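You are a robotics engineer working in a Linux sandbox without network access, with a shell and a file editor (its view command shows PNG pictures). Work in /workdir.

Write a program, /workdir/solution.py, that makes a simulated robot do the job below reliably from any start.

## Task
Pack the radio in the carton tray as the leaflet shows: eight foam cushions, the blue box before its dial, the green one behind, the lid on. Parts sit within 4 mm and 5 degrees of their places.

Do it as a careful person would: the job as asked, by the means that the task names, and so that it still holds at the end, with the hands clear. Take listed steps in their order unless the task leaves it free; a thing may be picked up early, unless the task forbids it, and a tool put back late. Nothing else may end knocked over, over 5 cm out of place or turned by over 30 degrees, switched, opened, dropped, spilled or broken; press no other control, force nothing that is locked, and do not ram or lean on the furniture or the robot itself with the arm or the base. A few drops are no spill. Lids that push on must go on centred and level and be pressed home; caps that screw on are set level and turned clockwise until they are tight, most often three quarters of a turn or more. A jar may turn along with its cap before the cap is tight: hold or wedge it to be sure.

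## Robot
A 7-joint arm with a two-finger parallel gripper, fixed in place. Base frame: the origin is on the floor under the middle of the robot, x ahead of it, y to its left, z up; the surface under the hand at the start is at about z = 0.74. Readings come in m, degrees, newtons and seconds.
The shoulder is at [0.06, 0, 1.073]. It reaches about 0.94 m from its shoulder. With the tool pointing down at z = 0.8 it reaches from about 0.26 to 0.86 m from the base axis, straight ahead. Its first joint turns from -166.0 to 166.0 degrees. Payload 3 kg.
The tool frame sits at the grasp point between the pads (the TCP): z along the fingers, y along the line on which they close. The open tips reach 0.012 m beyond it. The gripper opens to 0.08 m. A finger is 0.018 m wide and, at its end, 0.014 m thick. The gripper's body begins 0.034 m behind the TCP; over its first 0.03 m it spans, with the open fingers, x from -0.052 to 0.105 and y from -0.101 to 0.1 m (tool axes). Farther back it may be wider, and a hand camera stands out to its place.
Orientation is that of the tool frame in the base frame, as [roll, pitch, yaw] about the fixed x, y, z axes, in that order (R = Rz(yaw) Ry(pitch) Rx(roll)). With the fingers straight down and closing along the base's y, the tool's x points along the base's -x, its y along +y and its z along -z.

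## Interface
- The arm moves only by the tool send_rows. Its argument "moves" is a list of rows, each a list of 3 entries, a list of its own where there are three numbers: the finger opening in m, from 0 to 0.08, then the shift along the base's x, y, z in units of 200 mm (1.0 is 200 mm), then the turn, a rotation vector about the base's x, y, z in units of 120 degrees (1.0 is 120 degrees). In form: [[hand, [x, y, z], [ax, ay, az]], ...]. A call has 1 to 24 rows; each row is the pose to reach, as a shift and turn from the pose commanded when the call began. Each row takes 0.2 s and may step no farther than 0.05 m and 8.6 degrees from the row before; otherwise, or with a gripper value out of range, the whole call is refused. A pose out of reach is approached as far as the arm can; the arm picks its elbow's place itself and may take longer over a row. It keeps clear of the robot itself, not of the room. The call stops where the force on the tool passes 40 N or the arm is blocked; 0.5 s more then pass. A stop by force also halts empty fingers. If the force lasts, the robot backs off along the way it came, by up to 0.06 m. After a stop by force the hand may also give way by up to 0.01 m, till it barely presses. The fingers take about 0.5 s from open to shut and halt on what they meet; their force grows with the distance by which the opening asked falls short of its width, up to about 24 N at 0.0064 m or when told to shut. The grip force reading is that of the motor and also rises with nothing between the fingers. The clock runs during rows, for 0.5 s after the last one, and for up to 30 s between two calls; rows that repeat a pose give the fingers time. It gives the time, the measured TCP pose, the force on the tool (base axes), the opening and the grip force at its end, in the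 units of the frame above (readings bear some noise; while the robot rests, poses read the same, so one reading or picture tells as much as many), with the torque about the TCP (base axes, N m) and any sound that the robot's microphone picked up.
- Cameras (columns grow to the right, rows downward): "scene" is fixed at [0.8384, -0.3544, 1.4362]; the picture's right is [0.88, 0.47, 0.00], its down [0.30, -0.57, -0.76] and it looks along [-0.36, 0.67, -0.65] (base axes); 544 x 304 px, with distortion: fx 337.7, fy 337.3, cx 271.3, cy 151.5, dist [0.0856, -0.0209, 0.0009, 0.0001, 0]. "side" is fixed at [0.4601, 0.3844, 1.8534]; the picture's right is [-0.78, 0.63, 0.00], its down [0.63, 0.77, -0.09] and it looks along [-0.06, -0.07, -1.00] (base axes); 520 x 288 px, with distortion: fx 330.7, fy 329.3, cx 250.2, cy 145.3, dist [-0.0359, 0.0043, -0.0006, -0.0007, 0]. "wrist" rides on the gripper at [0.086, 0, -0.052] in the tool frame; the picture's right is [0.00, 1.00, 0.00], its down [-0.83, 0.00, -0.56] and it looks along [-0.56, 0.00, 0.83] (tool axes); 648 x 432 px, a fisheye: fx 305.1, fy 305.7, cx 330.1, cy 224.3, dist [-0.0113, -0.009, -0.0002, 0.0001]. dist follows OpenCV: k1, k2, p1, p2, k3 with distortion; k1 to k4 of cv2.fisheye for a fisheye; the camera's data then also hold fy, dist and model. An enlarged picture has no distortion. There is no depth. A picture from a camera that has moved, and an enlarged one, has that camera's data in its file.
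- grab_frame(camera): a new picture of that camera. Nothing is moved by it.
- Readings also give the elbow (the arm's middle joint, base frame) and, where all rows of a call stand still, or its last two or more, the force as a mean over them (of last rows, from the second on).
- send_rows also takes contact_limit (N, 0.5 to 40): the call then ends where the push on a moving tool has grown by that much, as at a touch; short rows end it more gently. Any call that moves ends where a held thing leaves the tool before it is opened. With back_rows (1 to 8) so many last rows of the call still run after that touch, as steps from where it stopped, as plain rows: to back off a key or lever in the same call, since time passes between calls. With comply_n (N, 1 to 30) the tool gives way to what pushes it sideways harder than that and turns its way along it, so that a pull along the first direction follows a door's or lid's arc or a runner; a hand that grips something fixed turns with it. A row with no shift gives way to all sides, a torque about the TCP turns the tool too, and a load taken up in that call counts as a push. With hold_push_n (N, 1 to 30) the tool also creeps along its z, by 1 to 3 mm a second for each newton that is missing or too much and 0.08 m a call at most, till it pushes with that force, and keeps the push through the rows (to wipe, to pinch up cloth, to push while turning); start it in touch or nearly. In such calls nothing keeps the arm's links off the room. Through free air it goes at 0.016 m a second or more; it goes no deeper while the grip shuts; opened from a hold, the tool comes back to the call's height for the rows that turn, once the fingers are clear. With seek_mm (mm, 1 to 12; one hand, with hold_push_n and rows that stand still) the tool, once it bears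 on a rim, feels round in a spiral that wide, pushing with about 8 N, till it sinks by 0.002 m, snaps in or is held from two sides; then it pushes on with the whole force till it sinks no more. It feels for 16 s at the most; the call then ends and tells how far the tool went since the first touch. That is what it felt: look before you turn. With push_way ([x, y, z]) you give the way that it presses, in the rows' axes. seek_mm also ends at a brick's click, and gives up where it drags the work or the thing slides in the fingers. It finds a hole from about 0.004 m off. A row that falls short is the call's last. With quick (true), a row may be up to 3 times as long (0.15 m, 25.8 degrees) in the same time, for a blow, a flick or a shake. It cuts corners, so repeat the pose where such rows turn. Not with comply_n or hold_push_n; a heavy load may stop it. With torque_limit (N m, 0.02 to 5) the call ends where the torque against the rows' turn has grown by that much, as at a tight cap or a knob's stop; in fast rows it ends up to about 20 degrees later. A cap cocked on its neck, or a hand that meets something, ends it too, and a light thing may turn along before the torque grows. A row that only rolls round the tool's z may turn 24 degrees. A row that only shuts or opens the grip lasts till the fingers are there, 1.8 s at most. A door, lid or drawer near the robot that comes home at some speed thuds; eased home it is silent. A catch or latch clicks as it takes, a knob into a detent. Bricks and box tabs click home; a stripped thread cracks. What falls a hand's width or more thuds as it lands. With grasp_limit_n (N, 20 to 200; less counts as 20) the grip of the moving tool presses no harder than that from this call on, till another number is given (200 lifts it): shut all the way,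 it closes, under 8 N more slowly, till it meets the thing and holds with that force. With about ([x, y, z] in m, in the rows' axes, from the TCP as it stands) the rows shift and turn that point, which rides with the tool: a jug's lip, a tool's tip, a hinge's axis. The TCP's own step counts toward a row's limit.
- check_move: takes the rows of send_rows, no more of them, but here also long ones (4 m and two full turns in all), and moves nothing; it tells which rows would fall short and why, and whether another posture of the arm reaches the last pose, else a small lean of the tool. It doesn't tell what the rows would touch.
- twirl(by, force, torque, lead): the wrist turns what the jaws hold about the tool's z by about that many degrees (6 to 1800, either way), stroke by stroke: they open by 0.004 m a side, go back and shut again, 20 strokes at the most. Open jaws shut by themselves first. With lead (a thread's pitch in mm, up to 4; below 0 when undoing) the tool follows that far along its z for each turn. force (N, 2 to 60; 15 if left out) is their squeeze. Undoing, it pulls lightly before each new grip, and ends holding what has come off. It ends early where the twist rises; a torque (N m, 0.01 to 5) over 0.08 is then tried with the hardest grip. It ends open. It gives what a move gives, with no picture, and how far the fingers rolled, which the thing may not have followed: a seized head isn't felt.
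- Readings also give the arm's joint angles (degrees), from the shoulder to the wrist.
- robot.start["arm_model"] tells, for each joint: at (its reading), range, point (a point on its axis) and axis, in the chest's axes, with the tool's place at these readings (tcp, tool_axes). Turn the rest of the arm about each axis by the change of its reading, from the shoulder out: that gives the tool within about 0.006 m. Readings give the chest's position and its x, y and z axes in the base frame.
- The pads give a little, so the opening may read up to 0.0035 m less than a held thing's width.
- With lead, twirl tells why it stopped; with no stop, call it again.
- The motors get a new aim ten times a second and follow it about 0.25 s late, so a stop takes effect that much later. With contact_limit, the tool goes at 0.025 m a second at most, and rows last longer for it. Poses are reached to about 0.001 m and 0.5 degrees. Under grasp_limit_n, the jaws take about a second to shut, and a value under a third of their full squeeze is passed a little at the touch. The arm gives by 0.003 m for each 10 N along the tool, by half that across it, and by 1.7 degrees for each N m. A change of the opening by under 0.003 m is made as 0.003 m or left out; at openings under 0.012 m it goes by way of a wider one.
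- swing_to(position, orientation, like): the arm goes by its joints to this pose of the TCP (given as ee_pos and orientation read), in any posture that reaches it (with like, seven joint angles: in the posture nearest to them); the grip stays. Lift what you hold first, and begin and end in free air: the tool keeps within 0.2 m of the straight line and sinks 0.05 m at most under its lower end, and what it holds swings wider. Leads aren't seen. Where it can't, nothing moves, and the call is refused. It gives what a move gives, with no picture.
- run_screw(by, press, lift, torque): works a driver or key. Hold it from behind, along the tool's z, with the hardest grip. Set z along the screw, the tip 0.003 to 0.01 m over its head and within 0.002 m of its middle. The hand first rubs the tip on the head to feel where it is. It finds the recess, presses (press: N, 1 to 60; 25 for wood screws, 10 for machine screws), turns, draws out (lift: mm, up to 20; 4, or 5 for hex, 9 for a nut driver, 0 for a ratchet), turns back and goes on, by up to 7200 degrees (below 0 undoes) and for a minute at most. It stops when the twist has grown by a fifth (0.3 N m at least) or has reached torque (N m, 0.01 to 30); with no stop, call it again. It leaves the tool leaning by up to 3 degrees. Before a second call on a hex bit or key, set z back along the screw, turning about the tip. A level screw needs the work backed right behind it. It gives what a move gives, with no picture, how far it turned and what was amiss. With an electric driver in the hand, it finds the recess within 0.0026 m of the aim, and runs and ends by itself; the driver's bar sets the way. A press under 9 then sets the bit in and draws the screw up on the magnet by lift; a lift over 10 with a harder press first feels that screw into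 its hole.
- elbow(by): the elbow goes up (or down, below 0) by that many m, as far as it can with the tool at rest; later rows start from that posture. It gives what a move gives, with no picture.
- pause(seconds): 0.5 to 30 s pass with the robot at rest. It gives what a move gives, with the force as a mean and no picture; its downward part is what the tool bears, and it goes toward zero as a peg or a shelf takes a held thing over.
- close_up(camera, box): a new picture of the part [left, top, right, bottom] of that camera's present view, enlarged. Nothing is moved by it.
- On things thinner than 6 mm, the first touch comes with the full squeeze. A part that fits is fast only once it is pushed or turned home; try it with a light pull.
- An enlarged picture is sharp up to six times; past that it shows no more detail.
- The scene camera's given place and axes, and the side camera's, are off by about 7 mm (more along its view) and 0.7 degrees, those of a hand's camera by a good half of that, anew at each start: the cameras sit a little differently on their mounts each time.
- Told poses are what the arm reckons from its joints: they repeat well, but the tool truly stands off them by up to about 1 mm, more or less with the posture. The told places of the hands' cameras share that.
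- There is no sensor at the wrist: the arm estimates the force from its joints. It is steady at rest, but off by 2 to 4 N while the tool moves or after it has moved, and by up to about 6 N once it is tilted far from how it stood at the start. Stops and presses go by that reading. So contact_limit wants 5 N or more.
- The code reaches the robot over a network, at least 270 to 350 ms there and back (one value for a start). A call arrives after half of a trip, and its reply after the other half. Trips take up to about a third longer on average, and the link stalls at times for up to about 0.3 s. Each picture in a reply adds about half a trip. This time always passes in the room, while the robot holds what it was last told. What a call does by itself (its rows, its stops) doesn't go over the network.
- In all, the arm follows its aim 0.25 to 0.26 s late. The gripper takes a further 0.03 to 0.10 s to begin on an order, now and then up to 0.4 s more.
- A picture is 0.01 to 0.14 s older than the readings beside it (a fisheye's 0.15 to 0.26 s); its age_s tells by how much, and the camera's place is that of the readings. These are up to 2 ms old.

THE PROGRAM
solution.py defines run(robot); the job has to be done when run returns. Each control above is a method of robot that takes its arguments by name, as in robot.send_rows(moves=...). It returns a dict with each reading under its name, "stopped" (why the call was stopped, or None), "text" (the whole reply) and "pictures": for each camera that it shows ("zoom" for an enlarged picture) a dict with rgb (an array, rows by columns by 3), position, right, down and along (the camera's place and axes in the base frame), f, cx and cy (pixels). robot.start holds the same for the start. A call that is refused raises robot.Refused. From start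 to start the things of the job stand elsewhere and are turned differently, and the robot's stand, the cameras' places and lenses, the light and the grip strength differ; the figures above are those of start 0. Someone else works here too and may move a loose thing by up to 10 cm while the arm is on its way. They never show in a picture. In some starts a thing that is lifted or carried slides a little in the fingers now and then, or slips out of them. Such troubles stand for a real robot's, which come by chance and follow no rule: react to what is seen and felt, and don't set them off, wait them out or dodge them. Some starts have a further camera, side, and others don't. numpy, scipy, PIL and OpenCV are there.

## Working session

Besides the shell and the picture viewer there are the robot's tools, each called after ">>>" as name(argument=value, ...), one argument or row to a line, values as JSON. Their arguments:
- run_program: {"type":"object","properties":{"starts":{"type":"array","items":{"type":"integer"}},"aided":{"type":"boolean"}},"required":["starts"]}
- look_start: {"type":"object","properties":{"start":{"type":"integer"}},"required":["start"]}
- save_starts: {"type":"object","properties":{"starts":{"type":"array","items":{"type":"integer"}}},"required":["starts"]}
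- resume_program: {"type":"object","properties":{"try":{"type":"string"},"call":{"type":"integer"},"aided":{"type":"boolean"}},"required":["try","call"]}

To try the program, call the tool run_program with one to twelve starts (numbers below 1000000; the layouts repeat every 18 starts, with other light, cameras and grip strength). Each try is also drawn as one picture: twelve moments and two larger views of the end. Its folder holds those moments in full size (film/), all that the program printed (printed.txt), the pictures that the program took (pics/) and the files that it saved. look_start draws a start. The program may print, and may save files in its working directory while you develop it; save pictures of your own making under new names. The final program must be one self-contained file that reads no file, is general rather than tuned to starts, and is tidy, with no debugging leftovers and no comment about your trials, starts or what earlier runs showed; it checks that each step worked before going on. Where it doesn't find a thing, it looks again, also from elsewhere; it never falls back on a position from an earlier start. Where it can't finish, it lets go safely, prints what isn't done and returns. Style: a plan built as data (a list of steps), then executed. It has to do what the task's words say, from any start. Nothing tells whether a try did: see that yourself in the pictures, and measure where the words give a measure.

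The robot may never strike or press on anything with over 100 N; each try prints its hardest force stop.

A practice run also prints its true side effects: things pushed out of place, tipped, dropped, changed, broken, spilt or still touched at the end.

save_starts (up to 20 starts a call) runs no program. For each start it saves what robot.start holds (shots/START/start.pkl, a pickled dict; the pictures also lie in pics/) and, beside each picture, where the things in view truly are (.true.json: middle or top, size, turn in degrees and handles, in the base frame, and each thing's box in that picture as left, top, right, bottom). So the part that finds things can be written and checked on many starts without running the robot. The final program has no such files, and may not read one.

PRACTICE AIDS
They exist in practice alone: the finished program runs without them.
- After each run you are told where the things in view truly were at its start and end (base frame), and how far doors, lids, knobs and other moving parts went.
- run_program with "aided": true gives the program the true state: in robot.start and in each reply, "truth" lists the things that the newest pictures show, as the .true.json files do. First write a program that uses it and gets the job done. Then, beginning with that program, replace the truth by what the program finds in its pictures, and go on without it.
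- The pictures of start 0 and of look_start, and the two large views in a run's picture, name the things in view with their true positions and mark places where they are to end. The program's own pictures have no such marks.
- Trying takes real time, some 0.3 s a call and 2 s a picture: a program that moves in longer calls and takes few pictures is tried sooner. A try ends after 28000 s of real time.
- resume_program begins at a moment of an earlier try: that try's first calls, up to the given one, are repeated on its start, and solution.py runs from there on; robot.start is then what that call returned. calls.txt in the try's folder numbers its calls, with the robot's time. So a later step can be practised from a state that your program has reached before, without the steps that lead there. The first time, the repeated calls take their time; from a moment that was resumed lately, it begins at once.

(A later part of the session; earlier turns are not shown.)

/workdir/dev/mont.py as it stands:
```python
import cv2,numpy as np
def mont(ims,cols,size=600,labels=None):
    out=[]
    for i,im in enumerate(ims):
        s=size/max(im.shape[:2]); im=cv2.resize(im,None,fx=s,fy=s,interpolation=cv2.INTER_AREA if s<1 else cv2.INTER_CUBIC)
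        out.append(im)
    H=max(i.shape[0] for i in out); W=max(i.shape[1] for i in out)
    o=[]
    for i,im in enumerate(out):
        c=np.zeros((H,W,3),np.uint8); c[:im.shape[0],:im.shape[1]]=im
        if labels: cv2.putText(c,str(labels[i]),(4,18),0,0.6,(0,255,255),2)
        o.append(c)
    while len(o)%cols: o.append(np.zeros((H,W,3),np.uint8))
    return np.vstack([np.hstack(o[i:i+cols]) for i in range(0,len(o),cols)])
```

```bash
cd /workdir && cat src/60_steps.py
```

```text
# ---------------------------------------------------------------- picking and placing

# In millimetres and degrees in the part's frame: where the fingertips go and their heading, the width that they
# meet and their opening beside it, and the offset from the seat to which the part is lowered. A cushion goes down
# aside of its seat and is then slid home. A box that is held deep slides the last bit between the fingers.
Hold = namedtuple("Hold", "tips heading width opening offset", defaults=[None])
HOLDS = {
    LOW_CAP: [Hold((10, -19, 35), 0, 18, 32, (3.5, 0, -1.5)), Hold((-19, 10, 35), 90, 18, 32, (0, 3.5, -1.5))],
    HIGH_CAP: [Hold((2, 0, 41), 0, 56, 68, (-3.5, -8.5, 1.5)), Hold((0, 2, 41), 90, 56, 68, (-8.5, -3.5, 1.5))],
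    RADIO: [Hold((0, 0, 93), 0, 16, 34, (0, 0, -1.5))],
    LID: [Hold((0, 0, 30), 0, 16.5, 36, (0, 0, -3))],
    **dict.fromkeys(BOXES, [Hold((0, 0, 97), 0, 15, 27, (0, 0, 13)), Hold((0, 0, 111), 0, 15, 27, (0, 0, -1))]),
    **dict.fromkeys(LYING[::2], [Hold((0, 0, 1.5), 90, 76, 80)]),
    **dict.fromkeys(LYING[1::2], [Hold((0, 0, 52), 90, 15, 36)]),
}
# Holds on an edge, by which a part that has fallen over is stood up again.
EDGE_HOLDS = {
    LOW_CAP: [Hold((-19, 0, 32), 0, 56, 68), Hold((0, -19, 32), 90, 56, 68)],
    HIGH_CAP: [Hold((19, 0, 32), 0, 56, 68), Hold((0, 19, 32), 90, 56, 68)],
    **dict.fromkeys(BOXES, [Hold((0, 9, 85), 90, 76, 80), Hold((26, 0, 92), 0, 15, 36)]),
}
PITCHES = np.arange(-35, 36, 5) * DEG
EDGE_PITCHES = np.arange(-65, 66, 5) * DEG
HOVER = 0.05
SOFT_GRIP, FULL_GRIP = 20, 200

# A seat's place is x, y, z and yaw on its base part; on the way down, the robot looks at each of the heights.
Seat = namedtuple("Seat", "shape base place heights")
# A way to take a part as that shape: the shape's pose in the part's frame, and the tool's pose in the shape's.
Choice = namedtuple("Choice", "shape stance hold grip")


def grip_pose(hold, flip, pitch):
    """The tool's pose in the part's frame, with the fingertips' lowest edge where the hold has it."""
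    rise = 12 * MM * np.cos(pitch) + 9 * MM * abs(np.sin(pitch))
    return tool_at(np.multiply(hold.tips, MM) + (0, 0, rise), hold.heading * DEG + flip, pitch)


def backed_off(tool, distance):
    """The pose from which the tool comes down as steeply as it can without its pads sweeping sideways."""
    return pose(distance * unit(np.array([0, 0, 1]) - tool[2, 1] * tool[:3, 1])) @ tool


def awkwardness(tools):
    return sum(lean_of(tool) + abs(wrist_turn(tool) + 30 * DEG) / 20 for tool in tools) / DEG


def has_room(tool, hold, obstacles):
    return (all(reachable(raised(tool, height)) for height in (0, 0.14))
            and is_clear([tool], hold.opening * MM, obstacles, 1.5 * MM, 0.5 * MM))


def ways_to_take(part, shape, others, holds=HOLDS, pitches=PITCHES):
    """The ways in which the hand can take the part where it is, counting it as that shape."""
    options = itertools.product(stances(part, shape), holds.get(shape, []), (0, np.pi), pitches)
    for stance, hold, flip, pitch in options:
        grip = grip_pose(hold, flip, pitch)
        if has_room(stance @ grip, hold, [part, *others]):
            yield Choice(shape, inv(part.pose) @ stance, hold, grip)


class Packer:
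    def __init__(self, robot, shapes):
        self.scene = Scene(robot, shapes)
        self.arm = self.scene.arm
        self.seated = {}
        self.vacated = []
        self.dial_known = False

    def packed(self, shape):
        return next(part for part in self.scene.pack if part.shape is shape)

    def seat_pose(self, seat, offset=(0, 0, 0)):
        x, y, z, yaw = seat.place
        return self.packed(seat.base).pose @ upright(x * MM, y * MM, z * MM, yaw * DEG) @ pose(np.multiply(offset, MM))

    def is_in_the_way(self, part):
        return self.packed(TRAY).spans(part.middle, 10 * MM)

    def choose(self, part, seat, others):
        """The deepest and most upright way to take the part with which the hand can also seat it, if any."""
        def ends(choice):
            return part.pose @ choice.stance @ choice.grip, self.seat_pose(seat, choice.hold.offset) @ choice.grip

        choices = sorted(ways_to_take(part, seat.shape, others),
                         key=lambda choice: (choice.hold.tips[2], awkwardness(ends(choice))))
        return next((choice for choice in choices if has_room(ends(choice)[1], choice.hold, others)), None)

    def free_places(self, shape, others):
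        """Parts of that shape as they could stand where others have stood, the roomiest places first."""
        for old in sorted(self.vacated, key=lambda old: -min(norm(old.middle - part.middle) for part in others)):
            for turn in np.arange(0, 360, 15) * DEG:
                new = Part(shape, old.pose @ upright(0, 0, 0, turn))
                if old.spans(new.outline, 12 * MM).all() and not touches(new.outline, others, 10 * MM, 0):
                    yield new

    def transfers(self, part, shape, others):
        """The ways to take the part and the free places to set it down as that shape, the least awkward first."""
        choices = (list(ways_to_take(part, shape, others))
                   or list(ways_to_take(part, shape, others, EDGE_HOLDS, EDGE_PITCHES)))
        options = [(awkwardness([part.pose @ choice.stance @ choice.grip, new.pose @ choice.grip]) + rank / 8, choice, new)
                   for rank, new in enumerate(self.free_places(shape, others)) for choice in choices]
        for _, choice, new in sorted(options, key=lambda option: option[0]):
            if has_room(new.pose @ choice.grip, choice.hold, others):
                yield choice, new

    def detour(self, part, seat, others, count):
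        """The first of so many transfers after which the part can go on to the seat, if there are such."""
        @functools.cache
        def leads_on(new):
            return self.choose(new, seat, others) if count == 1 else self.detour(new, seat, others, count - 1)

        transfers = self.transfers(part, seat.shape if count == 1 else part.shape, others)
        return next(((choice, new) for choice, new in transfers if leads_on(new)), None)

    def transfer(self, part, choice, new):
        if self.pick(part, choice):
            self.set_down(new.pose, choice.hold)

    def rearrange(self, part, seat):
        """Gets a part that can't go to the seat from where it is, or as it lies, into a better place."""
        others = self.scene.obstacles(part)
        transfer = self.detour(part, seat, others, 1) or self.detour(part, seat, others, 2)
        if transfer:
            self.transfer(part, *transfer)
        elif part.shape.size[2] > 0.03 or not self.drag_closer(part):
            raise Trouble(f"the {part.shape.name} can't be gripped where it is")

    def drag_closer(self, part):
        """Draws a flat part that is too far off towards the robot with the fingertips. Tells whether it tried."""
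        scene, arm = self.scene, self.arm
        obstacles = scene.obstacles(part)
        options = []
        for slant, distance in itertools.product(np.arange(-45, 46, 15) * DEG, np.arange(0.03, 0.101, 0.01)):
            way = apply(upright(0, 0, 0, bearing(part.middle) + slant), (-1, 0, 0))
            if not any(touches(part.outline + share * distance * way, obstacles, 6 * MM, 0) for share in (0.5, 1)):
                options.append((distance * np.cos(slant), distance, way))
        options.sort(key=lambda option: -option[0])
        for (_, distance, way), pitch in itertools.product(options, np.arange(0, -26, -5) * DEG):
            inset = min((part.shape.size[:2] / 2 - 15 * MM) / (abs(way @ part.pose[:3, :2]) + 1e-6))
            top = apply(part.pose, (0, 0, part.shape.size[2])) + inset * way
            tool = grip_pose(Hold(top / MM, 0, 0, 0), bearing(top), pitch)
            if reachable(raised(tool, 0.03)) and reachable(tool) and is_clear([tool], 0, obstacles, MM, 0):
                arm.opening = 0
                if scene.travel(raised(tool, 0.02)) and not arm.move(raised(tool, -8 * MM), touch=6):
                    pressed = raised(arm.aim, -2 * MM)
                    arm.move(pressed, pose(distance * way) @ pressed, step=0.008, free=False)
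                    part.pose = pose(distance * way) @ part.pose
                arm.opening = WIDE_OPEN / 2
                arm.move(raised(arm.aim, 0.03))
                return True
        return False

    def pick(self, part, choice):
        """Takes a last look from just over the part, grips and lifts it. Tells whether it is held."""
        scene, arm, hold = self.scene, self.arm, choice.hold
        arm.opening = hold.opening * MM
        if not scene.travel(backed_off(part.pose @ choice.stance @ choice.grip, HOVER)):
            return False
        found = fit(scene.look(), [part], scene.standing(part), CLOSELY)
        if found.score < GOOD_SCORE:
            return False
        part.pose = found.parts[0].pose
        taken = Part(choice.shape, part.pose @ choice.stance)
        grasp = taken.pose @ choice.grip
        if arm.move(backed_off(grasp, HOVER / 2)) and arm.move(grasp, touch=8):
            arm.set_fingers(0, grasp_limit_n=SOFT_GRIP if part.shape.soft else FULL_GRIP)
            if 0.35 < arm.width / MM / hold.width < 1.2:
                scene.loose.remove(part)
                scene.held, scene.grip, scene.grip_width = taken, inv(taken.pose) @ arm.tool, hold.width * MM
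                self.note_vacated(part)
                arm.move(raised(arm.aim, 0.035), step=0.012, free=False)
                return True
        arm.set_fingers(hold.opening * MM)
        arm.move(backed_off(arm.aim, HOVER))
        return False

    def note_vacated(self, part):
        """A box leaves its rack behind; any other part leaves a level place on which to set things down."""
        if part.shape in BOXES:
            self.scene.racks.setdefault(part.shape, Part(RACK, raised(part.pose, -2 * MM)))
        elif lean_of(part.pose) < DEG and part.pose[2, 3] < BOARD_Z + 2 * MM and not self.is_in_the_way(part):
            self.vacated.append(part)

    def look_at_held(self):
        """The view of the held part, after its pose in the fingers was updated; none if it isn't seen in them."""
        if self.arm.width < 4 * MM:
            raise Dropped
        views = self.scene.look()
        return views if self.scene.see_held(views) else []

    def lower(self, seat, hold):
        """Takes the held part down to its seat, looking at it and at the pack on the way. Tells if it got there."""
        scene, arm = self.scene, self.arm
        *aside, bottom = hold.offset

        def tool_for(height):
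            return self.seat_pose(seat, (*aside, height)) @ scene.grip

        scene.travel(tool_for(seat.heights[0]))
        for height, next_height in zip(seat.heights, (*seat.heights[1:], bottom)):
            views = self.look_at_held()
            if not views:
                break
            if seat.shape is not LID:
                scene.see_group(views, scene.pack, (UNMOVED, LEVEL))
            if not (arm.move(tool_for(height), free=False) and arm.move(tool_for(next_height), touch=6, free=False)):
                break
        if arm.width < 4 * MM:
            raise Dropped
        if arm.tool[2, 3] < tool_for(bottom + 7)[2, 3]:
            return True
        arm.move(raised(arm.aim, tool_for(seat.heights[0])[2, 3] - arm.aim[2, 3]), step=0.02, free=False)
        return False

    def settle(self, seat, hold):
        """Brings the lowered part home and eases the grip."""
        scene, arm = self.scene, self.arm

        def tool_for(along, across):
            tool = self.seat_pose(seat, (across, along, 0) if hold.heading else (along, across, 0)) @ scene.grip
            return raised(tool, arm.aim[2, 3] - tool[2, 3])

        if seat.shape is LOW_CAP:
            arm.move(tool_for(-2, -2), step=0.002, free=False)
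        elif seat.shape is HIGH_CAP:
            # The wall's inner face, 10 mm from the middle, is kept at the radio while the foam swells.
            widths = np.linspace(arm.width / MM, 48, 7)
            tools = [tool_for(-0.5, -10 * (1 - width / hold.width)) for width in widths]
            arm.move(tools[0], step=0.001, free=False)
            arm.send(np.repeat(tools[1:], 4, axis=0), np.repeat(widths[1:] * MM, 4))
            arm.move(tool_for(2.5, -1.4), step=0.001, free=False)
            arm.send([arm.aim] * 12, np.repeat([52, 56, 62], 4) * MM)
            arm.move(tool_for(2.5, 3.8), tool_for(2.5, 0), step=0.001, free=False)
        elif seat.shape in BOXES:
            arm.send([arm.aim] * 5, [(hold.width + 2) * MM] * 5)

    def let_go(self, hold):
        scene, arm = self.scene, self.arm
        arm.set_fingers(hold.opening * MM)
        part, scene.held = Part(scene.held.shape, arm.tool @ inv(scene.grip)), None
        arm.move(raised(arm.aim, HOVER), step=0.02)
        return part

    def set_down(self, place, hold):
        scene, arm = self.scene, self.arm
        scene.travel(raised(place @ scene.grip, HOVER))
        self.look_at_held()
        arm.move(raised(place @ scene.grip, HOVER / 2), free=False)
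        arm.move(raised(place @ scene.grip, -3 * MM), touch=6, free=False)
        scene.loose.append(self.let_go(hold))

    def put_back(self, hold):
        """Sets the held part down on the nearest free place that the hand can take it to."""
        scene, others = self.scene, self.scene.obstacles()
        places = [new.pose for new in self.free_places(scene.held.shape, others)
                  if has_room(new.pose @ scene.grip, hold, others)]
        if not places:
            raise Trouble(f"there is no place to put the {scene.held.shape.name}")
        self.set_down(min(places, key=lambda place: norm(place @ scene.grip - self.arm.aim)), hold)

    def seat_error(self, part, seat):
        """How far the part is off the seat, as a share of what is allowed."""
        errors = [inv(self.seat_pose(seat)) @ stance for stance in stances(part, seat.shape)]
        return min([max(norm(error[:3, 3]) / (3 * MM), norm(turn_of(error)) / (3.5 * DEG)) for error in errors])

    def is_seated(self, seat, views):
        """Whether the part is seen on its seat, or is hidden. Cushions are taken to sit just as their seats do."""
        part = self.seated[seat]
        found = fit(views, [part], self.scene.standing(part), LEVEL)
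        if found.count < 30:
            return True
        if found.score < 0.5 or self.seat_error(found.parts[0], seat) > 1:
            return False
        if part.shape not in CAPS:
            part.pose = levelled(found.parts[0].pose, part.pose[2, 3])
        return True

    def review(self):
        """Looks over the pack. A part that isn't on its seat counts as loose again, as does one that covers it."""
        scene = self.scene
        views = scene.see_pack()
        if self.dial_known:
            scene.see_group(views, [part for part in scene.pack if part.shape in (RADIO, HIGH_CAP)], (CLOSELY, LEVEL))
        seats = [seat for seat in self.seated if seat.base is (RADIO if self.dial_known else TRAY)]
        lost = [seat for seat in seats if not self.is_seated(seat, views) and not self.is_seated(
            seat, scene.look_round(self.seated[seat].middle, 0.22, yaw_of(self.seated[seat].pose)))]
        for seat in seats:
            if seat in lost or lost and seat.shape in (RADIO, LID):
                scene.pack.remove(self.seated[seat])
                scene.loose.append(self.seated.pop(seat))

    def take_off(self, part):
        """Takes a loose part that lies on the pack away to a free place."""
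        part = self.scene.inspect(part)
        if part:
            transfer = next(self.transfers(part, part.shape, self.scene.obstacles(part)), None)
            if not transfer:
                raise Trouble(f"the {part.shape.name} can't be taken off the pack")
            self.transfer(part, *transfer)

    def next_part(self, seat):
        """The part for the seat: one that lies on the pack, else the nearest that is the right way up and free."""
        def order(part):
            free = any(ways_to_take(part, part.shape, self.scene.obstacles(part)))
            distance = norm(part.middle - self.seat_pose(seat)[:3, 3])
            return not self.is_in_the_way(part), part.shape is not seat.shape, not free, distance

        return self.scene.locate(seat.shape.name, order)

    def note_seated(self, seat):
        self.seated[seat] = Part(seat.shape, self.seat_pose(seat))
        self.scene.pack.append(self.seated[seat])

    def fill(self, seat):
        part = self.next_part(seat)
        if seat.shape not in CAPS and self.seat_error(part, seat) < 1:
            self.scene.loose.remove(part)
            self.note_seated(seat)
        elif not (choice := self.choose(part, seat, self.scene.obstacles(part))):
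            self.rearrange(part, seat)
        elif self.pick(part, choice):
            if any(self.lower(seat, choice.hold) for _ in range(1 if seat.shape is LID else 2)):
                self.settle(seat, choice.hold)
                self.let_go(choice.hold)
                self.note_seated(seat)
            else:
                self.put_back(choice.hold)

    def pack(self, seat):
        """One try at filling the seat, or at clearing the way to it, and a look at what came of it."""
        scene = self.scene
        strays = [part for part in scene.loose if self.is_in_the_way(part) and part.shape.name != seat.shape.name]
        try:
            if strays:
                self.take_off(max(strays, key=lambda part: part.middle[2]))
            else:
                self.fill(seat)
        except Dropped:
            scene.held = None
            self.arm.opening = WIDE_OPEN / 2
            scene.search_round(self.arm.tool[:3, 3])
        self.review()

    def find_tray(self):
        self.scene.begin()

    def find_dial(self):
        """Turns the radio's frame so that its dial, the long side that isn't red, faces along -y."""
        scene, radio = self.scene, self.packed(RADIO)
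        panel = np.mgrid[-65:65:27j, -55.5:-55.5:1j, 45:80:8j].reshape(3, -1).T * MM
        sides = sorted((radio.pose @ upright(0, 0, 0, turn) for turn in (0, np.pi)),
                       key=lambda side: norm(apply(side, panel.mean(axis=0)) - SHOULDER))
        for distance, side in itertools.product((0.27, 0.22, 0.33), sides):
            points = apply(side, panel)
            headings = yaw_of(side) + np.array([90, 70, 110, 50, 130]) * DEG
            for view in scene.look_at(points.mean(axis=0), distance, headings, (-10, 0)):
                red_share = np.mean(hue_of(sample(view.rgb, view.project(points)))[:, 0] > 0.22)
                if fit([view], scene.pack, scene.loose, CLOSELY).score > GOOD_SCORE and not 0.08 < red_share < 0.3:
                    radio.pose = side @ upright(0, 0, 0, np.pi * (red_share > 0.08))
                    self.dial_known = True
                    return
        self.review()

    def has_tray(self):
        return bool(self.scene.pack)

    def knows_dial(self):
        return self.dial_known

    def is_filled(self, seat):
        return seat in self.seated

    def withdraw(self):
        """Sets down what is still held, right where the hand is, and lifts the hand clear."""
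        if self.scene.held:
            self.arm.move(raised(self.arm.aim, BOARD_Z + 10 * MM - self.arm.aim[2, 3]), touch=6, free=False)
            self.arm.set_fingers(min(self.scene.grip_width + 12 * MM, WIDE_OPEN))
        self.arm.move(raised(self.arm.aim, max(1.0 - self.arm.aim[2, 3], 0)))


# ---------------------------------------------------------------- the plan

Step = namedtuple("Step", "name action check arguments", defaults=[()])
CORNERS = [(-1, -1, 0), (1, -1, 90), (1, 1, 180), (-1, 1, 270)]
MOST_TRIES = 10


def packing(name, *seat):
    return Step(name, Packer.pack, Packer.is_filled, (Seat(*seat),))


PLAN = [
    Step("find the tray", Packer.find_tray, Packer.has_tray),
    *[packing(f"low cushion {number}", LOW_CAP, TRAY, (71 * x, 46 * y, 3.7, yaw), (37,))
      for number, (x, y, yaw) in enumerate(CORNERS, 1)],
    packing("radio", RADIO, TRAY, (0, 0, 21.7, 0), (46,)),
    Step("find the dial", Packer.find_dial, Packer.knows_dial),
    packing("blue box", BLUE_BOX, RADIO, (0, -64.5, -18, 0), (116, 38)),
    packing("green box", GREEN_BOX, RADIO, (0, 64.5, -18, 180), (116, 38)),
    *[packing(f"high cushion {number}", HIGH_CAP, RADIO, (70.1 * x, 45.1 * y, 52, yaw), (46,))
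      for number, (x, y, yaw) in enumerate(CORNERS, 1)],
    packing("lid", LID, RADIO, (0, 0, 85.5, 0), (42,)),
]


def run(robot):
    """Works at the first step that isn't done, again if its check fails or a later one undoes it."""
    packer = Packer(robot, [TRAY] + [seat.shape for step in PLAN for seat in step.arguments])
    tries = Counter()
    try:
        while left := [step for step in PLAN if not step.check(packer, *step.arguments)]:
            step = left[0]
            tries[step] += 1
            if tries[step] > MOST_TRIES:
                raise Trouble(f"the step '{step.name}' keeps failing")
            step.action(packer, *step.arguments)
    except (Trouble, robot.Refused) as trouble:
        print(f"Stopped because {trouble}. Not done:", ", ".join(step.name for step in left))
    packer.withdraw()
```

```bash
cd /workdir && cat dev/hook.py; cat dev/odd.sh; cat dev/show.py; cat dev/state.py; cat build.sh; ls dev
```

```text
# ======== development hooks
import time as _time, pickle as _pickle, traceback as _tb, sys as _sys
np.set_printoptions(precision=1, suppress=True, linewidth=200)
_LOG = open('log.txt', 'w'); _S = {'n': 0, 'truth': [], 'calls': 0, 't': 0, 'views': [], 'k': 0}
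def _log(*a):
    print(f"[{_S['calls']} {_S['t']:.0f}s]", *a, file=_LOG, flush=True)
_KIND = {'shallow carton tray': 'tray', 'red table radio': 'radio', 'blue lead box': 'blue box', 'green aerial box': 'green box', 'carton lid with a handle': 'lid', 'foam cushion cap': 'cushion'}
_ALL = SHAPES + [RACK]
_NAMES = dict(zip(_ALL, 'tray radio lid low high blue green blueflat blueedge greenflat greenedge rack'.split())); _SH = {v: k for k, v in _NAMES.items()}
_short = _NAMES.get
def _pk(P): return [(_NAMES[p.shape], p.pose.copy()) for p in P]
def _up(L): return [Part(_SH[n], p) for n, p in L]
def _d(a, b):
    e = inv(b) @ a
    return f"{e[:3, 3] / MM}{turn_of(e) / DEG}"
def _vs(part, views):
    L = [x for v in views for x in v.rec['truth'] if _KIND.get(x['name']) == part.shape.name]
    if not L or abs(np.linalg.det(part.pose) - 1) > 1e-3: return ''
    c = apply(part.pose, (0, 0, part.shape.blocks[:, 1, 2].max() / 2))
    x = min(L, key=lambda x: norm(c - x['centre']))
    return f"vs {(c - x['centre']) / MM} yaw {wrap(yaw_of(part.pose) - x['yaw'] * DEG, np.pi / 2) / DEG:.1f} tilt {lean_of(part.pose) / DEG:.1f}/{x['tilt']}"
class _Robot:
    def __init__(self, robot):
        self._r = robot; self.start = robot.start; self.Refused = robot.Refused
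    def __getattr__(self, name):
        def call(**k):
            if name == 'send_rows' and _S.get('meddle'): k = _S['meddle'](self, k)
            r = getattr(self._r, name)(**k); _S['calls'] += 1; _S['t'] = r.get('t', _S['t'])
            if name == 'elbow' or (name == 'send_rows' and abs(r['joint angles'][2]) > 70): _log(name, 'JOINTS', r['joint angles'], r['elbow'])
            if 'out of reach' in r['text'] and name == 'send_rows': _log('SHORT', r['ee_pos'], [l for l in r['text'].split('\n') if 'out of reach' in l])
            if name == 'grab_frame': _S['truth'] = r.get('truth') or []
            elif r.get('stopped') or 'heard' in r['text'] or 'ound' in r['text']:
                _log('STOP', (r.get('stopped') or '').split(';')[0].replace('the force on the tool changed by as much as was asked','touch').replace('stopped in ',''), np.array(r['ee_pos']) * 1000, 'F', r['contact_force'], 'w', r['gripper_width'], *[l for l in r['text'].split('\n') if 'ound' in l or 'heard' in l])
            return r
        return call
_view_init = View.__init__
def _vi(self, picture, opening, mount, skew):
    _view_init(self, picture, opening, mount, skew); _S['n'] += 1; self.n = _S['n']; sc = _S.get('scene')
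    self.rec = dict(n=self.n, call=_S['calls'], pic={k: v for k, v in picture.items() if k != 'rgb'}, png=cv2.imencode('.png', picture['rgb'])[1], opening=opening, mount=mount, skew=skew, truth=_S['truth'], fits=[], standing=_pk(sc.standing()) if sc else [], who=_sys._getframe(3).f_code.co_name)
    _S['views'].append(self.rec)
View.__init__ = _vi
def _noting(name, skip):
    old = globals()[name]
    def new(views, parts, others, spread, *frame):
        f = old(views, parts, others, spread, *frame); fr = _sys._getframe(1)
        while fr.f_code.co_name.startswith('<'): fr = fr.f_back
        who = fr.f_code.co_name
        if who not in skip and views:
            parts = parts if isinstance(parts, list) else [parts]
            for v in views: v.rec['fits'].append(dict(who=who, parts=_pk(parts), others=_pk(others), spread=spread, frame=frame, found=_pk(f.parts), score=f.score, views=[v.n for v in views]))
            _log(f"  v{'+'.join(str(v.n) for v in views)} {who} {_short(f.parts[0].shape)}x{len(parts)} {f.score:.2f}/{f.count} moved", _d(f.parts[0].pose, parts[0].pose) if not frame else f"{f.change[:3] / MM}{f.change[3:6] / DEG}", _vs(f.parts[0], views))
        return f
    globals()[name] = new
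_noting('fit', ('recognise', 'calibrate', 'fit_warily', 'find_pack', 'find_fallen')); _noting('recognise', ('discover', 'find_fallen')); _noting('fit_warily', ())
def _wrapm(cls, name, after, before=None):
    if not hasattr(cls, name): return
    old = getattr(cls, name)
    def new(self, *a, **k):
        if before: before(self, *a)
        r = old(self, *a, **k)
        if after: after(self, r, *a)
        return r
    setattr(cls, name, new)
_wrapm(Scene, 'discover', lambda s, r, *a: _log('discover', len(s.loose), [(_short(p.shape), (p.middle * 1000).round().astype(int).tolist()) for p in s.loose[-2:]], 'missing', dict(s.missing())))
_wrapm(Scene, 'begin', lambda s, r: _log('skew', s.skew[:3, 3] / MM, turn_of(s.skew) / DEG))
_wrapm(Arm, 'set_fingers', lambda s, r, o: o or _log(f'fingers {o * 1000:.0f} -> {s.width * 1000:.1f} F {s.force}'))
_wrapm(Packer, 'choose', lambda s, r, part, seat, o: part in s.scene.loose and _log('CHOOSE', _short(part.shape), seat.place, r and (r.hold.tips, f"head {wrist_turn(part.pose @ r.stance @ r.grip) / DEG:.0f} pitch {np.arcsin(r.grip[2, 0]) / DEG:.0f}")))
_wrapm(Packer, 'is_seated', lambda s, r, seat, views: r or _log('SEATED False', _short(seat.shape), seat.place))
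_wrapm(Packer, 'lower', lambda s, r, seat, hold: _log('lower', r, _d(s.arm.tool @ inv(s.scene.grip), s.seat_pose(seat, hold.offset)), s.arm.force))
_wrapm(Packer, 'drag_closer', lambda s, r, p: _log('DRAGGED', r, p.pose[:3, 3] * 1000))
_wrapm(Packer, 'transfer', None, lambda s, p, c, new: _log('TRANSFER', _short(p.shape), (p.middle * 1000).round(), '->', _short(new.shape), f"lean {lean_of(p.pose @ c.stance @ c.grip) / DEG:.0f} head {wrist_turn(p.pose @ c.stance @ c.grip) / DEG:.0f}"))
_wrapm(Packer, 'set_down', None, lambda s, place, hold: _log('SETDOWN', place[:3, 3] * 1000, hold.tips, f"lean {lean_of(place @ s.scene.grip) / DEG:.0f} head {wrist_turn(place @ s.scene.grip) / DEG:.0f}"))
_wrapm(Scene, 'find_pack', lambda s, r, v: _log('FINDPACK', s.pack[0].middle * 1000))
def _err(s, r, *a):
    if _sys._getframe(2).f_code.co_name == 'lower': _log('  err', (s.tool[:3, 3] - a[-1][:3, 3]) / MM, turn_of(s.tool @ inv(a[-1])) / DEG)
_wrapm(Arm, 'move', _err)
def _near(s, r, place):
    _log('NEAR', (place * 1000).round(), [(x['name'][:6], (np.array(x['centre']) * 1000).round().astype(int).tolist(), x['tilt']) for x in _S['truth'] if norm(np.array(x['centre'][:2]) - place[:2]) < 0.13 and 'board' not in x['name']])
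_wrapm(Scene, 'search_round', _near)
_wrapm(Scene, 'look', lambda s, r: _S.update(scene=s))
_SEATS = {st.arguments[0]: n for n, st in enumerate(PLAN) if st.arguments}
def _save(packer, name):
    sc = packer.scene; _S['k'] += 1
    _pickle.dump(dict(call=_S['calls'], mount=sc.mount, skew=sc.skew, loose=_pk(sc.loose), pack=_pk(sc.pack), racks={_NAMES[k]: v.pose for k, v in sc.racks.items()}, vacated=_pk(packer.vacated), dial=packer.dial_known, arm={k: v for k, v in vars(sc.arm).items() if k != 'robot'}, seated=[(_SEATS[s], sc.pack.index(p)) for s, p in packer.seated.items()]), open(f"state{_S['k']}.pkl", 'wb'))
    _log('STEP', _S['k'], name)
def _restore(packer, st):
    sc = packer.scene
    sc.mount, sc.skew, sc.loose, sc.pack, sc.racks, packer.vacated, packer.dial_known = st['mount'], st['skew'], _up(st['loose']), _up(st['pack']), {_SH[k]: Part(RACK, v) for k, v in st['racks'].items()}, _up(st['vacated']), st['dial']
    vars(sc.arm).update(st['arm']); packer.seated = {PLAN[n].arguments[0]: sc.pack[i] for n, i in st['seated']}
_wrapm(Packer, '__init__', lambda s, r, *a: (_S.update(packer=s), _S.get('resume') and _restore(s, _S['resume'])))
def _wrap_step(step):
    def action(packer, *a):
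        _save(packer, step.name)
        if step.name == _S.get('until'): raise Trouble('dev stop')
        _S['step'] = step.name
        return _S.get('override', {}).get(step.name, step.action)(packer, *a)
    return step._replace(action=action)
PLAN = [_wrap_step(step) for step in PLAN]
_run = run
def print(*a, file=None, **k):
    import builtins
    builtins.print(*a, file=file, **k)
    if file is None: _log('PRINT', *a)
def run(robot):
    t = _time.time()
    try:
        r = _Robot(robot)
        if robot.start['t'] > 1:
            _S['resume'] = _pickle.load(open(RESUME, 'rb')); r.start = dict(robot.start, **r.grab_frame(camera='wrist'))
        _run(r)
    except Exception: _tb.print_exc(file=_LOG); print(_tb.format_exc()[-300:])
    _log('END real', round(_time.time() - t), 'cpu', round(_time.process_time()))
    _pickle.dump(_S['views'], open('views.pkl', 'wb'))
#!/bin/bash
# odd.sh RUN width nlines : unusual events
for d in runs/$1*; do echo "== $d $(grep -c STEP $d/log.txt) steps $(tail -1 $d/log.txt | cut -c1-60)"; grep -E "left the tool|JOINTS|NEAR|SEATED.*False|lower False|SHORT|Traceback|Error|DRAGGED|CHOOSE.*None|thud|TRANSFER|SETDOWN|FINDPACK|PRINT|STOP.*(force|blocked)|MEDDLE" $d/log.txt | cut -c1-${2:-200} | head -${3:-14}; done
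from lib import *
# show.py run [cols] n[:fitindex|:b (before)|:r raw] ...
R=views(sys.argv[1]); ims=[]; A=sys.argv[2:]
for a in A:
    n,_,m=a.partition(':'); r=R[int(n)]; v=mkview(r); parts=[]; oth=[]
    if m!='r':
        for f in r['fits']:
            ps=P(f['parts'] if m=='b' else f['found'])
            parts=[q for q in parts if all(norm(q.middle-p.middle)>0.012 or q.shape is not p.shape for p in ps)]+ps
            oth=P(f['others'])
        oth=[q for q in oth if all(norm(q.middle-p.middle)>0.03 or q.shape is not p.shape for p in parts)]
    ims.append(draw(v,parts,1,parts+oth))
cv2.imwrite('v/a.png',mont(ims,min(3,len(ims)),648,A))
from lib import *
class FakeRobot:
    Refused=Exception
    def __init__(s): s.start=pickle.load(open('/workdir/shots/0/start.pkl','rb'))
def restore(path):
    st=pickle.load(open(path,'rb'))
    pk=Packer(FakeRobot(),[TRAY]+[seat.shape for step in PLAN for seat in step.arguments]); sc=pk.scene
    sc.mount,sc.skew,sc.loose,sc.pack,sc.racks=st['mount'],st['skew'],P(st['loose']),P(st['pack']),{SH[k]:Part(RACK,v) for k,v in st['racks'].items()} if isinstance(st['racks'],dict) else dict(enumerate(P(st['racks']))); vars(sc.arm).update(st['arm'])
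    pk.vacated=P(st.get('vacated',[])); pk.dial_known=st.get('dial',False); pk.seated={PLAN[n].arguments[0]:sc.pack[i] for n,i in st['seated']}
    return pk
#!/bin/bash
cd /workdir; cat src/*.py > solution.py
[ "$1" != final ] && cat dev/hook.py >> solution.py
[ -n "$2" ] && cat $2 >> solution.py
python -c "import ast;ast.parse(open('solution.py').read())" && wc -l solution.py
col.py
dial.py
geo.py
held.py
held2.py
hook.py
hook_v1.py
leaf.py
lib.py
lid.py
m2.py
measure.py
mini.py
mont.py
odd.sh
par.pkl
par2.pkl
rel.py
show.py
showset.py
skew0.pkl
skew15.pkl
skew19.pkl
skew2.pkl
skew22.pkl
skew7.pkl
slides.py
state.py
t1.py
t10.py
t2.py
t3.py
t4.py
t5.py
t6.py
t7.py
t8.py
t9.py
x1.py
x2.py
```

```bash
cd /workdir && cat dev/lib.py; ls runs | tail -12; ls runs/024_start0; grep -vE "JOINTS" runs/024_start0/log.txt | sed -n '/STEP 1[0-9] high cushion 1/,$p' | cut -c1-190 | head -50
```

```text
import sys,pickle,time,glob,json
sys.path.insert(0,'/workdir/dev')
from mont import mont
exec(''.join(open(f).read() for f in sorted(glob.glob('/workdir/src/*.py'))))
np.set_printoptions(precision=2,suppress=True,linewidth=170)
KIND={'shallow carton tray':TRAY,'red table radio':RADIO,'blue lead box':BLUE_BOX,'green aerial box':GREEN_BOX,'carton lid with a handle':LID}
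def true_parts(T):
    out=[]
    for x in T:
        if x['name']=='foam cushion cap':
            if x['tilt']<45: sh,yaw=LOW_CAP,x['yaw']
            else: sh,yaw=HIGH_CAP,x['yaw']+HIGH_OFF
        elif x['name'] in KIND: sh,yaw=KIND[x['name']],x['yaw']
        else: continue
        out.append(Part(sh,upright(x['centre'][0],x['centre'][1],x['foot_top_z'][0],yaw*DEG)))
    return out
HIGH_OFF=45
def draw(view,parts,scale=2,others=None,hand=False):
    im=cv2.resize(view.rgb.clip(0,255).astype(np.uint8)[...,::-1],None,fx=scale,fy=scale,interpolation=cv2.INTER_CUBIC)
    for p in parts:
        s=sights_of([view],[p],[q for q in (others or parts) if q is not p])
        if not s: continue
        s=s[0]; a=s.agreement()
        for u,v in zip(s.pixels,a): cv2.circle(im,tuple(((u+0.5)*scale-0.5).round().astype(int).tolist()),1 if scale<2 else 2,(0,255,0) if v>0.4 else (0,0,255),-1)
    if hand:
        e=edges_of(view.hand,0.002)
        for u in view.project(apply(view.tool,e.points)): cv2.circle(im,tuple(((u+0.5)*scale-0.5).round().astype(int).tolist()),1,(255,255,0),-1)
    return im
def load(s):
    d=pickle.load(open(f'/workdir/runs/008_start{s}/set.pkl','rb'))
    st=d['start']; tool=pose(st['ee_pos'],Rotation.from_euler('xyz',st['orientation'],degrees=True).as_rotvec())
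    return d,inv(tool)@told_pose(d['startcam'])
def diff(a,b,period=2*np.pi):
    return np.r_[(a[:3,3]-b[:3,3])/MM,wrap(yaw_of(a)-yaw_of(b),period)/DEG,lean_of(a)/DEG]
def truth(s):
    t={}
    for c in ('scene','wrist','side'):
        try: L=json.load(open(f'/workdir/shots/{s}/pics/000_{c}.true.json'))['things']
        except FileNotFoundError: continue
        for x in L: t[(x['name'],tuple(x['centre']))]=x
    return list(t.values())
SH=dict(zip('tray radio lid low high blue green blueflat blueedge greenflat greenedge rack'.split(),SHAPES+[RACK])); NAME={v:k for k,v in SH.items()}
SH.update({'cushion that opens upward':LOW_CAP,'cushion that opens downward':HIGH_CAP,'blue box':BLUE_BOX,'green box':GREEN_BOX})
def views(run):
    run=glob.glob(f'/workdir/runs/{run}*')[0] if not run.startswith('/') else run
    return {r['n']:r for r in pickle.load(open(run+'/views.pkl','rb'))}
def mkview(r): return View(dict(r['pic'],rgb=cv2.imdecode(r['png'],1)),r['opening'],r['mount'],r['skew'])
def P(l): return [Part(SH[n],p.copy()) for n,p in l]
022_start20
022_start21
022_start23
022_start24
022_start9
023_start24
024_start0
024_start12
024_start13
024_start16
024_start7
024_start9
calls.txt
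film
film.png
log.txt
pics
printed.txt
solution.py
state1.pkl
state10.pkl
state11.pkl
state12.pkl
state2.pkl
state3.pkl
state4.pkl
state5.pkl
state6.pkl
state7.pkl
state8.pkl
state9.pkl
views.pkl
[215 505s] STEP 11 high cushion 1
[219 516s]   v68+69 inspect highx1 0.77/319 moved [4.4 3.  3.6][0.4 0.1 0.5] vs [ 0.3 -0.5  0.3] yaw -36.4 tilt 0.3/90
[219 516s]   v68+69 inspect highx1 0.77/319 moved [ 0.1 -0.1  0. ][0.1 0.  0. ] vs [ 0.2 -0.5  0.3] yaw -36.4 tilt 0.1/90
[219 516s] CHOOSE high (-70.1, -45.1, 52, 0) ((2, 0, 41), 'head 123 pitch 0')
[222 526s]   v70 pick highx1 0.89/117 moved [ 0.4 -0.8 -0. ][ 0.1 -0.  -0. ] vs [-0.6 -0.2  0.2] yaw -36.4 tilt 0.1/90
[225 533s] fingers 0 -> 30.6 F [-2.2 -0.7  6.9]
[229 542s]   v71 see_held highx1 0.78/110 moved [-0.  -1.7  0.4][ 0.1 -1.1 -0.2] 
[229 542s]   v71 see_group trayx8 0.78/296 moved [0.6 0.6 0.2][ 0.  -0.  -0.1] vs [-0.4 -0.7 -0. ] yaw -0.1 tilt 0.0/0
[230 544s]   err [ 0.4  0.4 -0.4] [-0.   0.   0.1]
[231 547s]   err [-0.1 -0.4 -0.3] [-0.  0.  0.]
[231 547s] lower True [-0.4  0.1 -0.3][0. 0. 0.] [0.4 0.6 1.3]
[242 575s]   v72+73 see_group trayx9 0.62/1315 moved [ 1.4  7.4 -0.2][ 0.   0.2 -3.1] vs [ 0.4 -1.5 -0.4] yaw 0.8 tilt 0.2/0
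[242 575s]   v72+73 see_group radiox2 0.28/472 moved [-1.5  0.2 -0. ][-0.  -0.3 -1.1] vs [-0.4 -2.4 -0.1] yaw -0.4 tilt 0.3/0
[242 575s]   v72+73 is_seated bluex1 0.83/114 moved [0.1 0.1 0. ][-0.  -0.  -0.5] vs [ 0.7 -0.1 -0.3] yaw 0.3 tilt 0.0/0
[242 575s]   v72+73 is_seated greenx1 0.82/140 moved [ 0.4  0.5 -0. ][-0.  -0.  -0.6] vs [ 0.1 -0.9 -0.3] yaw 0.4 tilt 0.0/0
[242 575s]   v72+73 is_seated highx1 0.05/290 moved [-8.  10.9 -0. ][ 0.  -0.1 -0.2] vs [-11.2  -6.   69.7] yaw 0.5 tilt 0.1/0
[242 575s] SEATED False high (-70.1, -45.1, 52, 0)
[246 586s]   v74+75 is_seated highx1 0.01/209 moved [ 3.3  6.2 -0.1][ 0.   0.  -3.3] vs [-4.6  4.3 69.6] yaw -2.7 tilt 0.0/0
[246 586s] SEATED False high (-70.1, -45.1, 52, 0)
[246 586s] STEP 12 high cushion 1
[250 596s]   v76+77 inspect lowx1 0.00/265 moved [9.1 9.5 4.8][ 0.2 -0.3  1.4] vs [-6.7 10.4 74.5] yaw 2.0 tilt 0.3/0
[252 601s] discover 4 [('high', [330, 634, 774]), ('high', [193, 623, 774])] missing {'cushion': 1}
[254 608s] discover 4 [('high', [330, 634, 774]), ('high', [193, 623, 774])] missing {'cushion': 1}
[256 618s] discover 4 [('high', [330, 634, 774]), ('high', [193, 623, 774])] missing {'cushion': 1}
[256 618s] NEAR [530. 304. 842.] [('shallo', [498, 382, 757], 0), ('foam c', [440, 321, 772], 0), ('foam c', [529, 304, 772], 0), ('red ta', [498, 382, 815], 0), ('blue l', [560, 369, 804], 
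[269 641s] discover 4 [('high', [330, 634, 774]), ('high', [193, 623, 774])] missing {'cushion': 1}
[286 693s] discover 5 [('high', [193, 623, 774]), ('high', [308, 207, 774])] missing {}
[289 731s]   v95 inspect highx1 0.27/149 moved [ -4.8 -14.   -4.3][ 0.9 -1.3 -2.3] vs [-117.7 -107.8   -2. ] yaw -35.9 tilt 1.6/0
[293 740s] discover 5 [('high', [193, 623, 774]), ('high', [245, 103, 767])] missing {}
[293 740s] NEAR [308. 207. 774.] []
[296 750s]   v97 inspect highx1 0.13/149 moved [-0.5  4.2  1.9][  2.8   1.  -93.3] vs [-196.5 -220.4   -3. ] yaw -37.1 tilt 2.7/0
[296 750s] discover 4 [('high', [330, 634, 774]), ('high', [193, 623, 774])] missing {'cushion': 1}
[298 755s] discover 4 [('high', [330, 634, 774]), ('high', [193, 623, 774])] missing {'cushion': 1}
[298 755s] discover 4 [('high', [330, 634, 774]), ('high', [193, 623, 774])] missing {'cushion': 1}
[298 755s] NEAR [245. 103. 767.] []
[311 779s] discover 4 [('high', [330, 634, 774]), ('high', [193, 623, 774])] missing {'cushion': 1}
[328 828s] discover 5 [('high', [193, 623, 774]), ('high', [309, 206, 776])] missing {}
[331 865s]   v113 inspect highx1 0.30/149 moved [ -4.5 -16.4   3.3][-3.7  1.8 -3. ] vs [-118.1 -107.     7. ] yaw -36.3 tilt 4.1/0
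[334 872s] discover 5 [('high', [193, 623, 774]), ('high', [245, 103, 767])] missing {}
[334 872s] NEAR [309. 206. 776.] []
[337 883s]   v115 inspect highx1 0.12/149 moved [-0.1  4.1  1.5][  1.9   0.6 -93.6] vs [-197.1 -220.4   -3.5] yaw -37.3 tilt 1.8/0
[337 883s] discover 4 [('high', [330, 634, 774]), ('high', [193, 623, 774])] missing {'cushion': 1}
[340 890s] discover 4 [('high', [330, 634, 774]), ('high', [193, 623, 774])] missing {'cushion': 1}
[340 890s] discover 4 [('high', [330, 634, 774]), ('high', [193, 623, 774])] missing {'cushion': 1}
[340 890s] NEAR [245. 103. 767.] []
[353 914s] discover 4 [('high', [330, 634, 774]), ('high', [193, 623, 774])] missing {'cushion': 1}
[370 966s] discover 5 [('high', [193, 623, 774]), ('high', [310, 207, 775])] missing {}
[373 1003s]   v131 inspect highx1 0.30/149 moved [ -5.4 -15.3   3.8][-3.4  1.8 -2.5] vs [-117.5 -107.5    6.6] yaw -36.2 tilt 3.8/0
[376 1010s] discover 5 [('high', [193, 623, 774]), ('high', [246, 103, 769])] missing {}
[376 1010s] NEAR [310. 207. 775.] []
```

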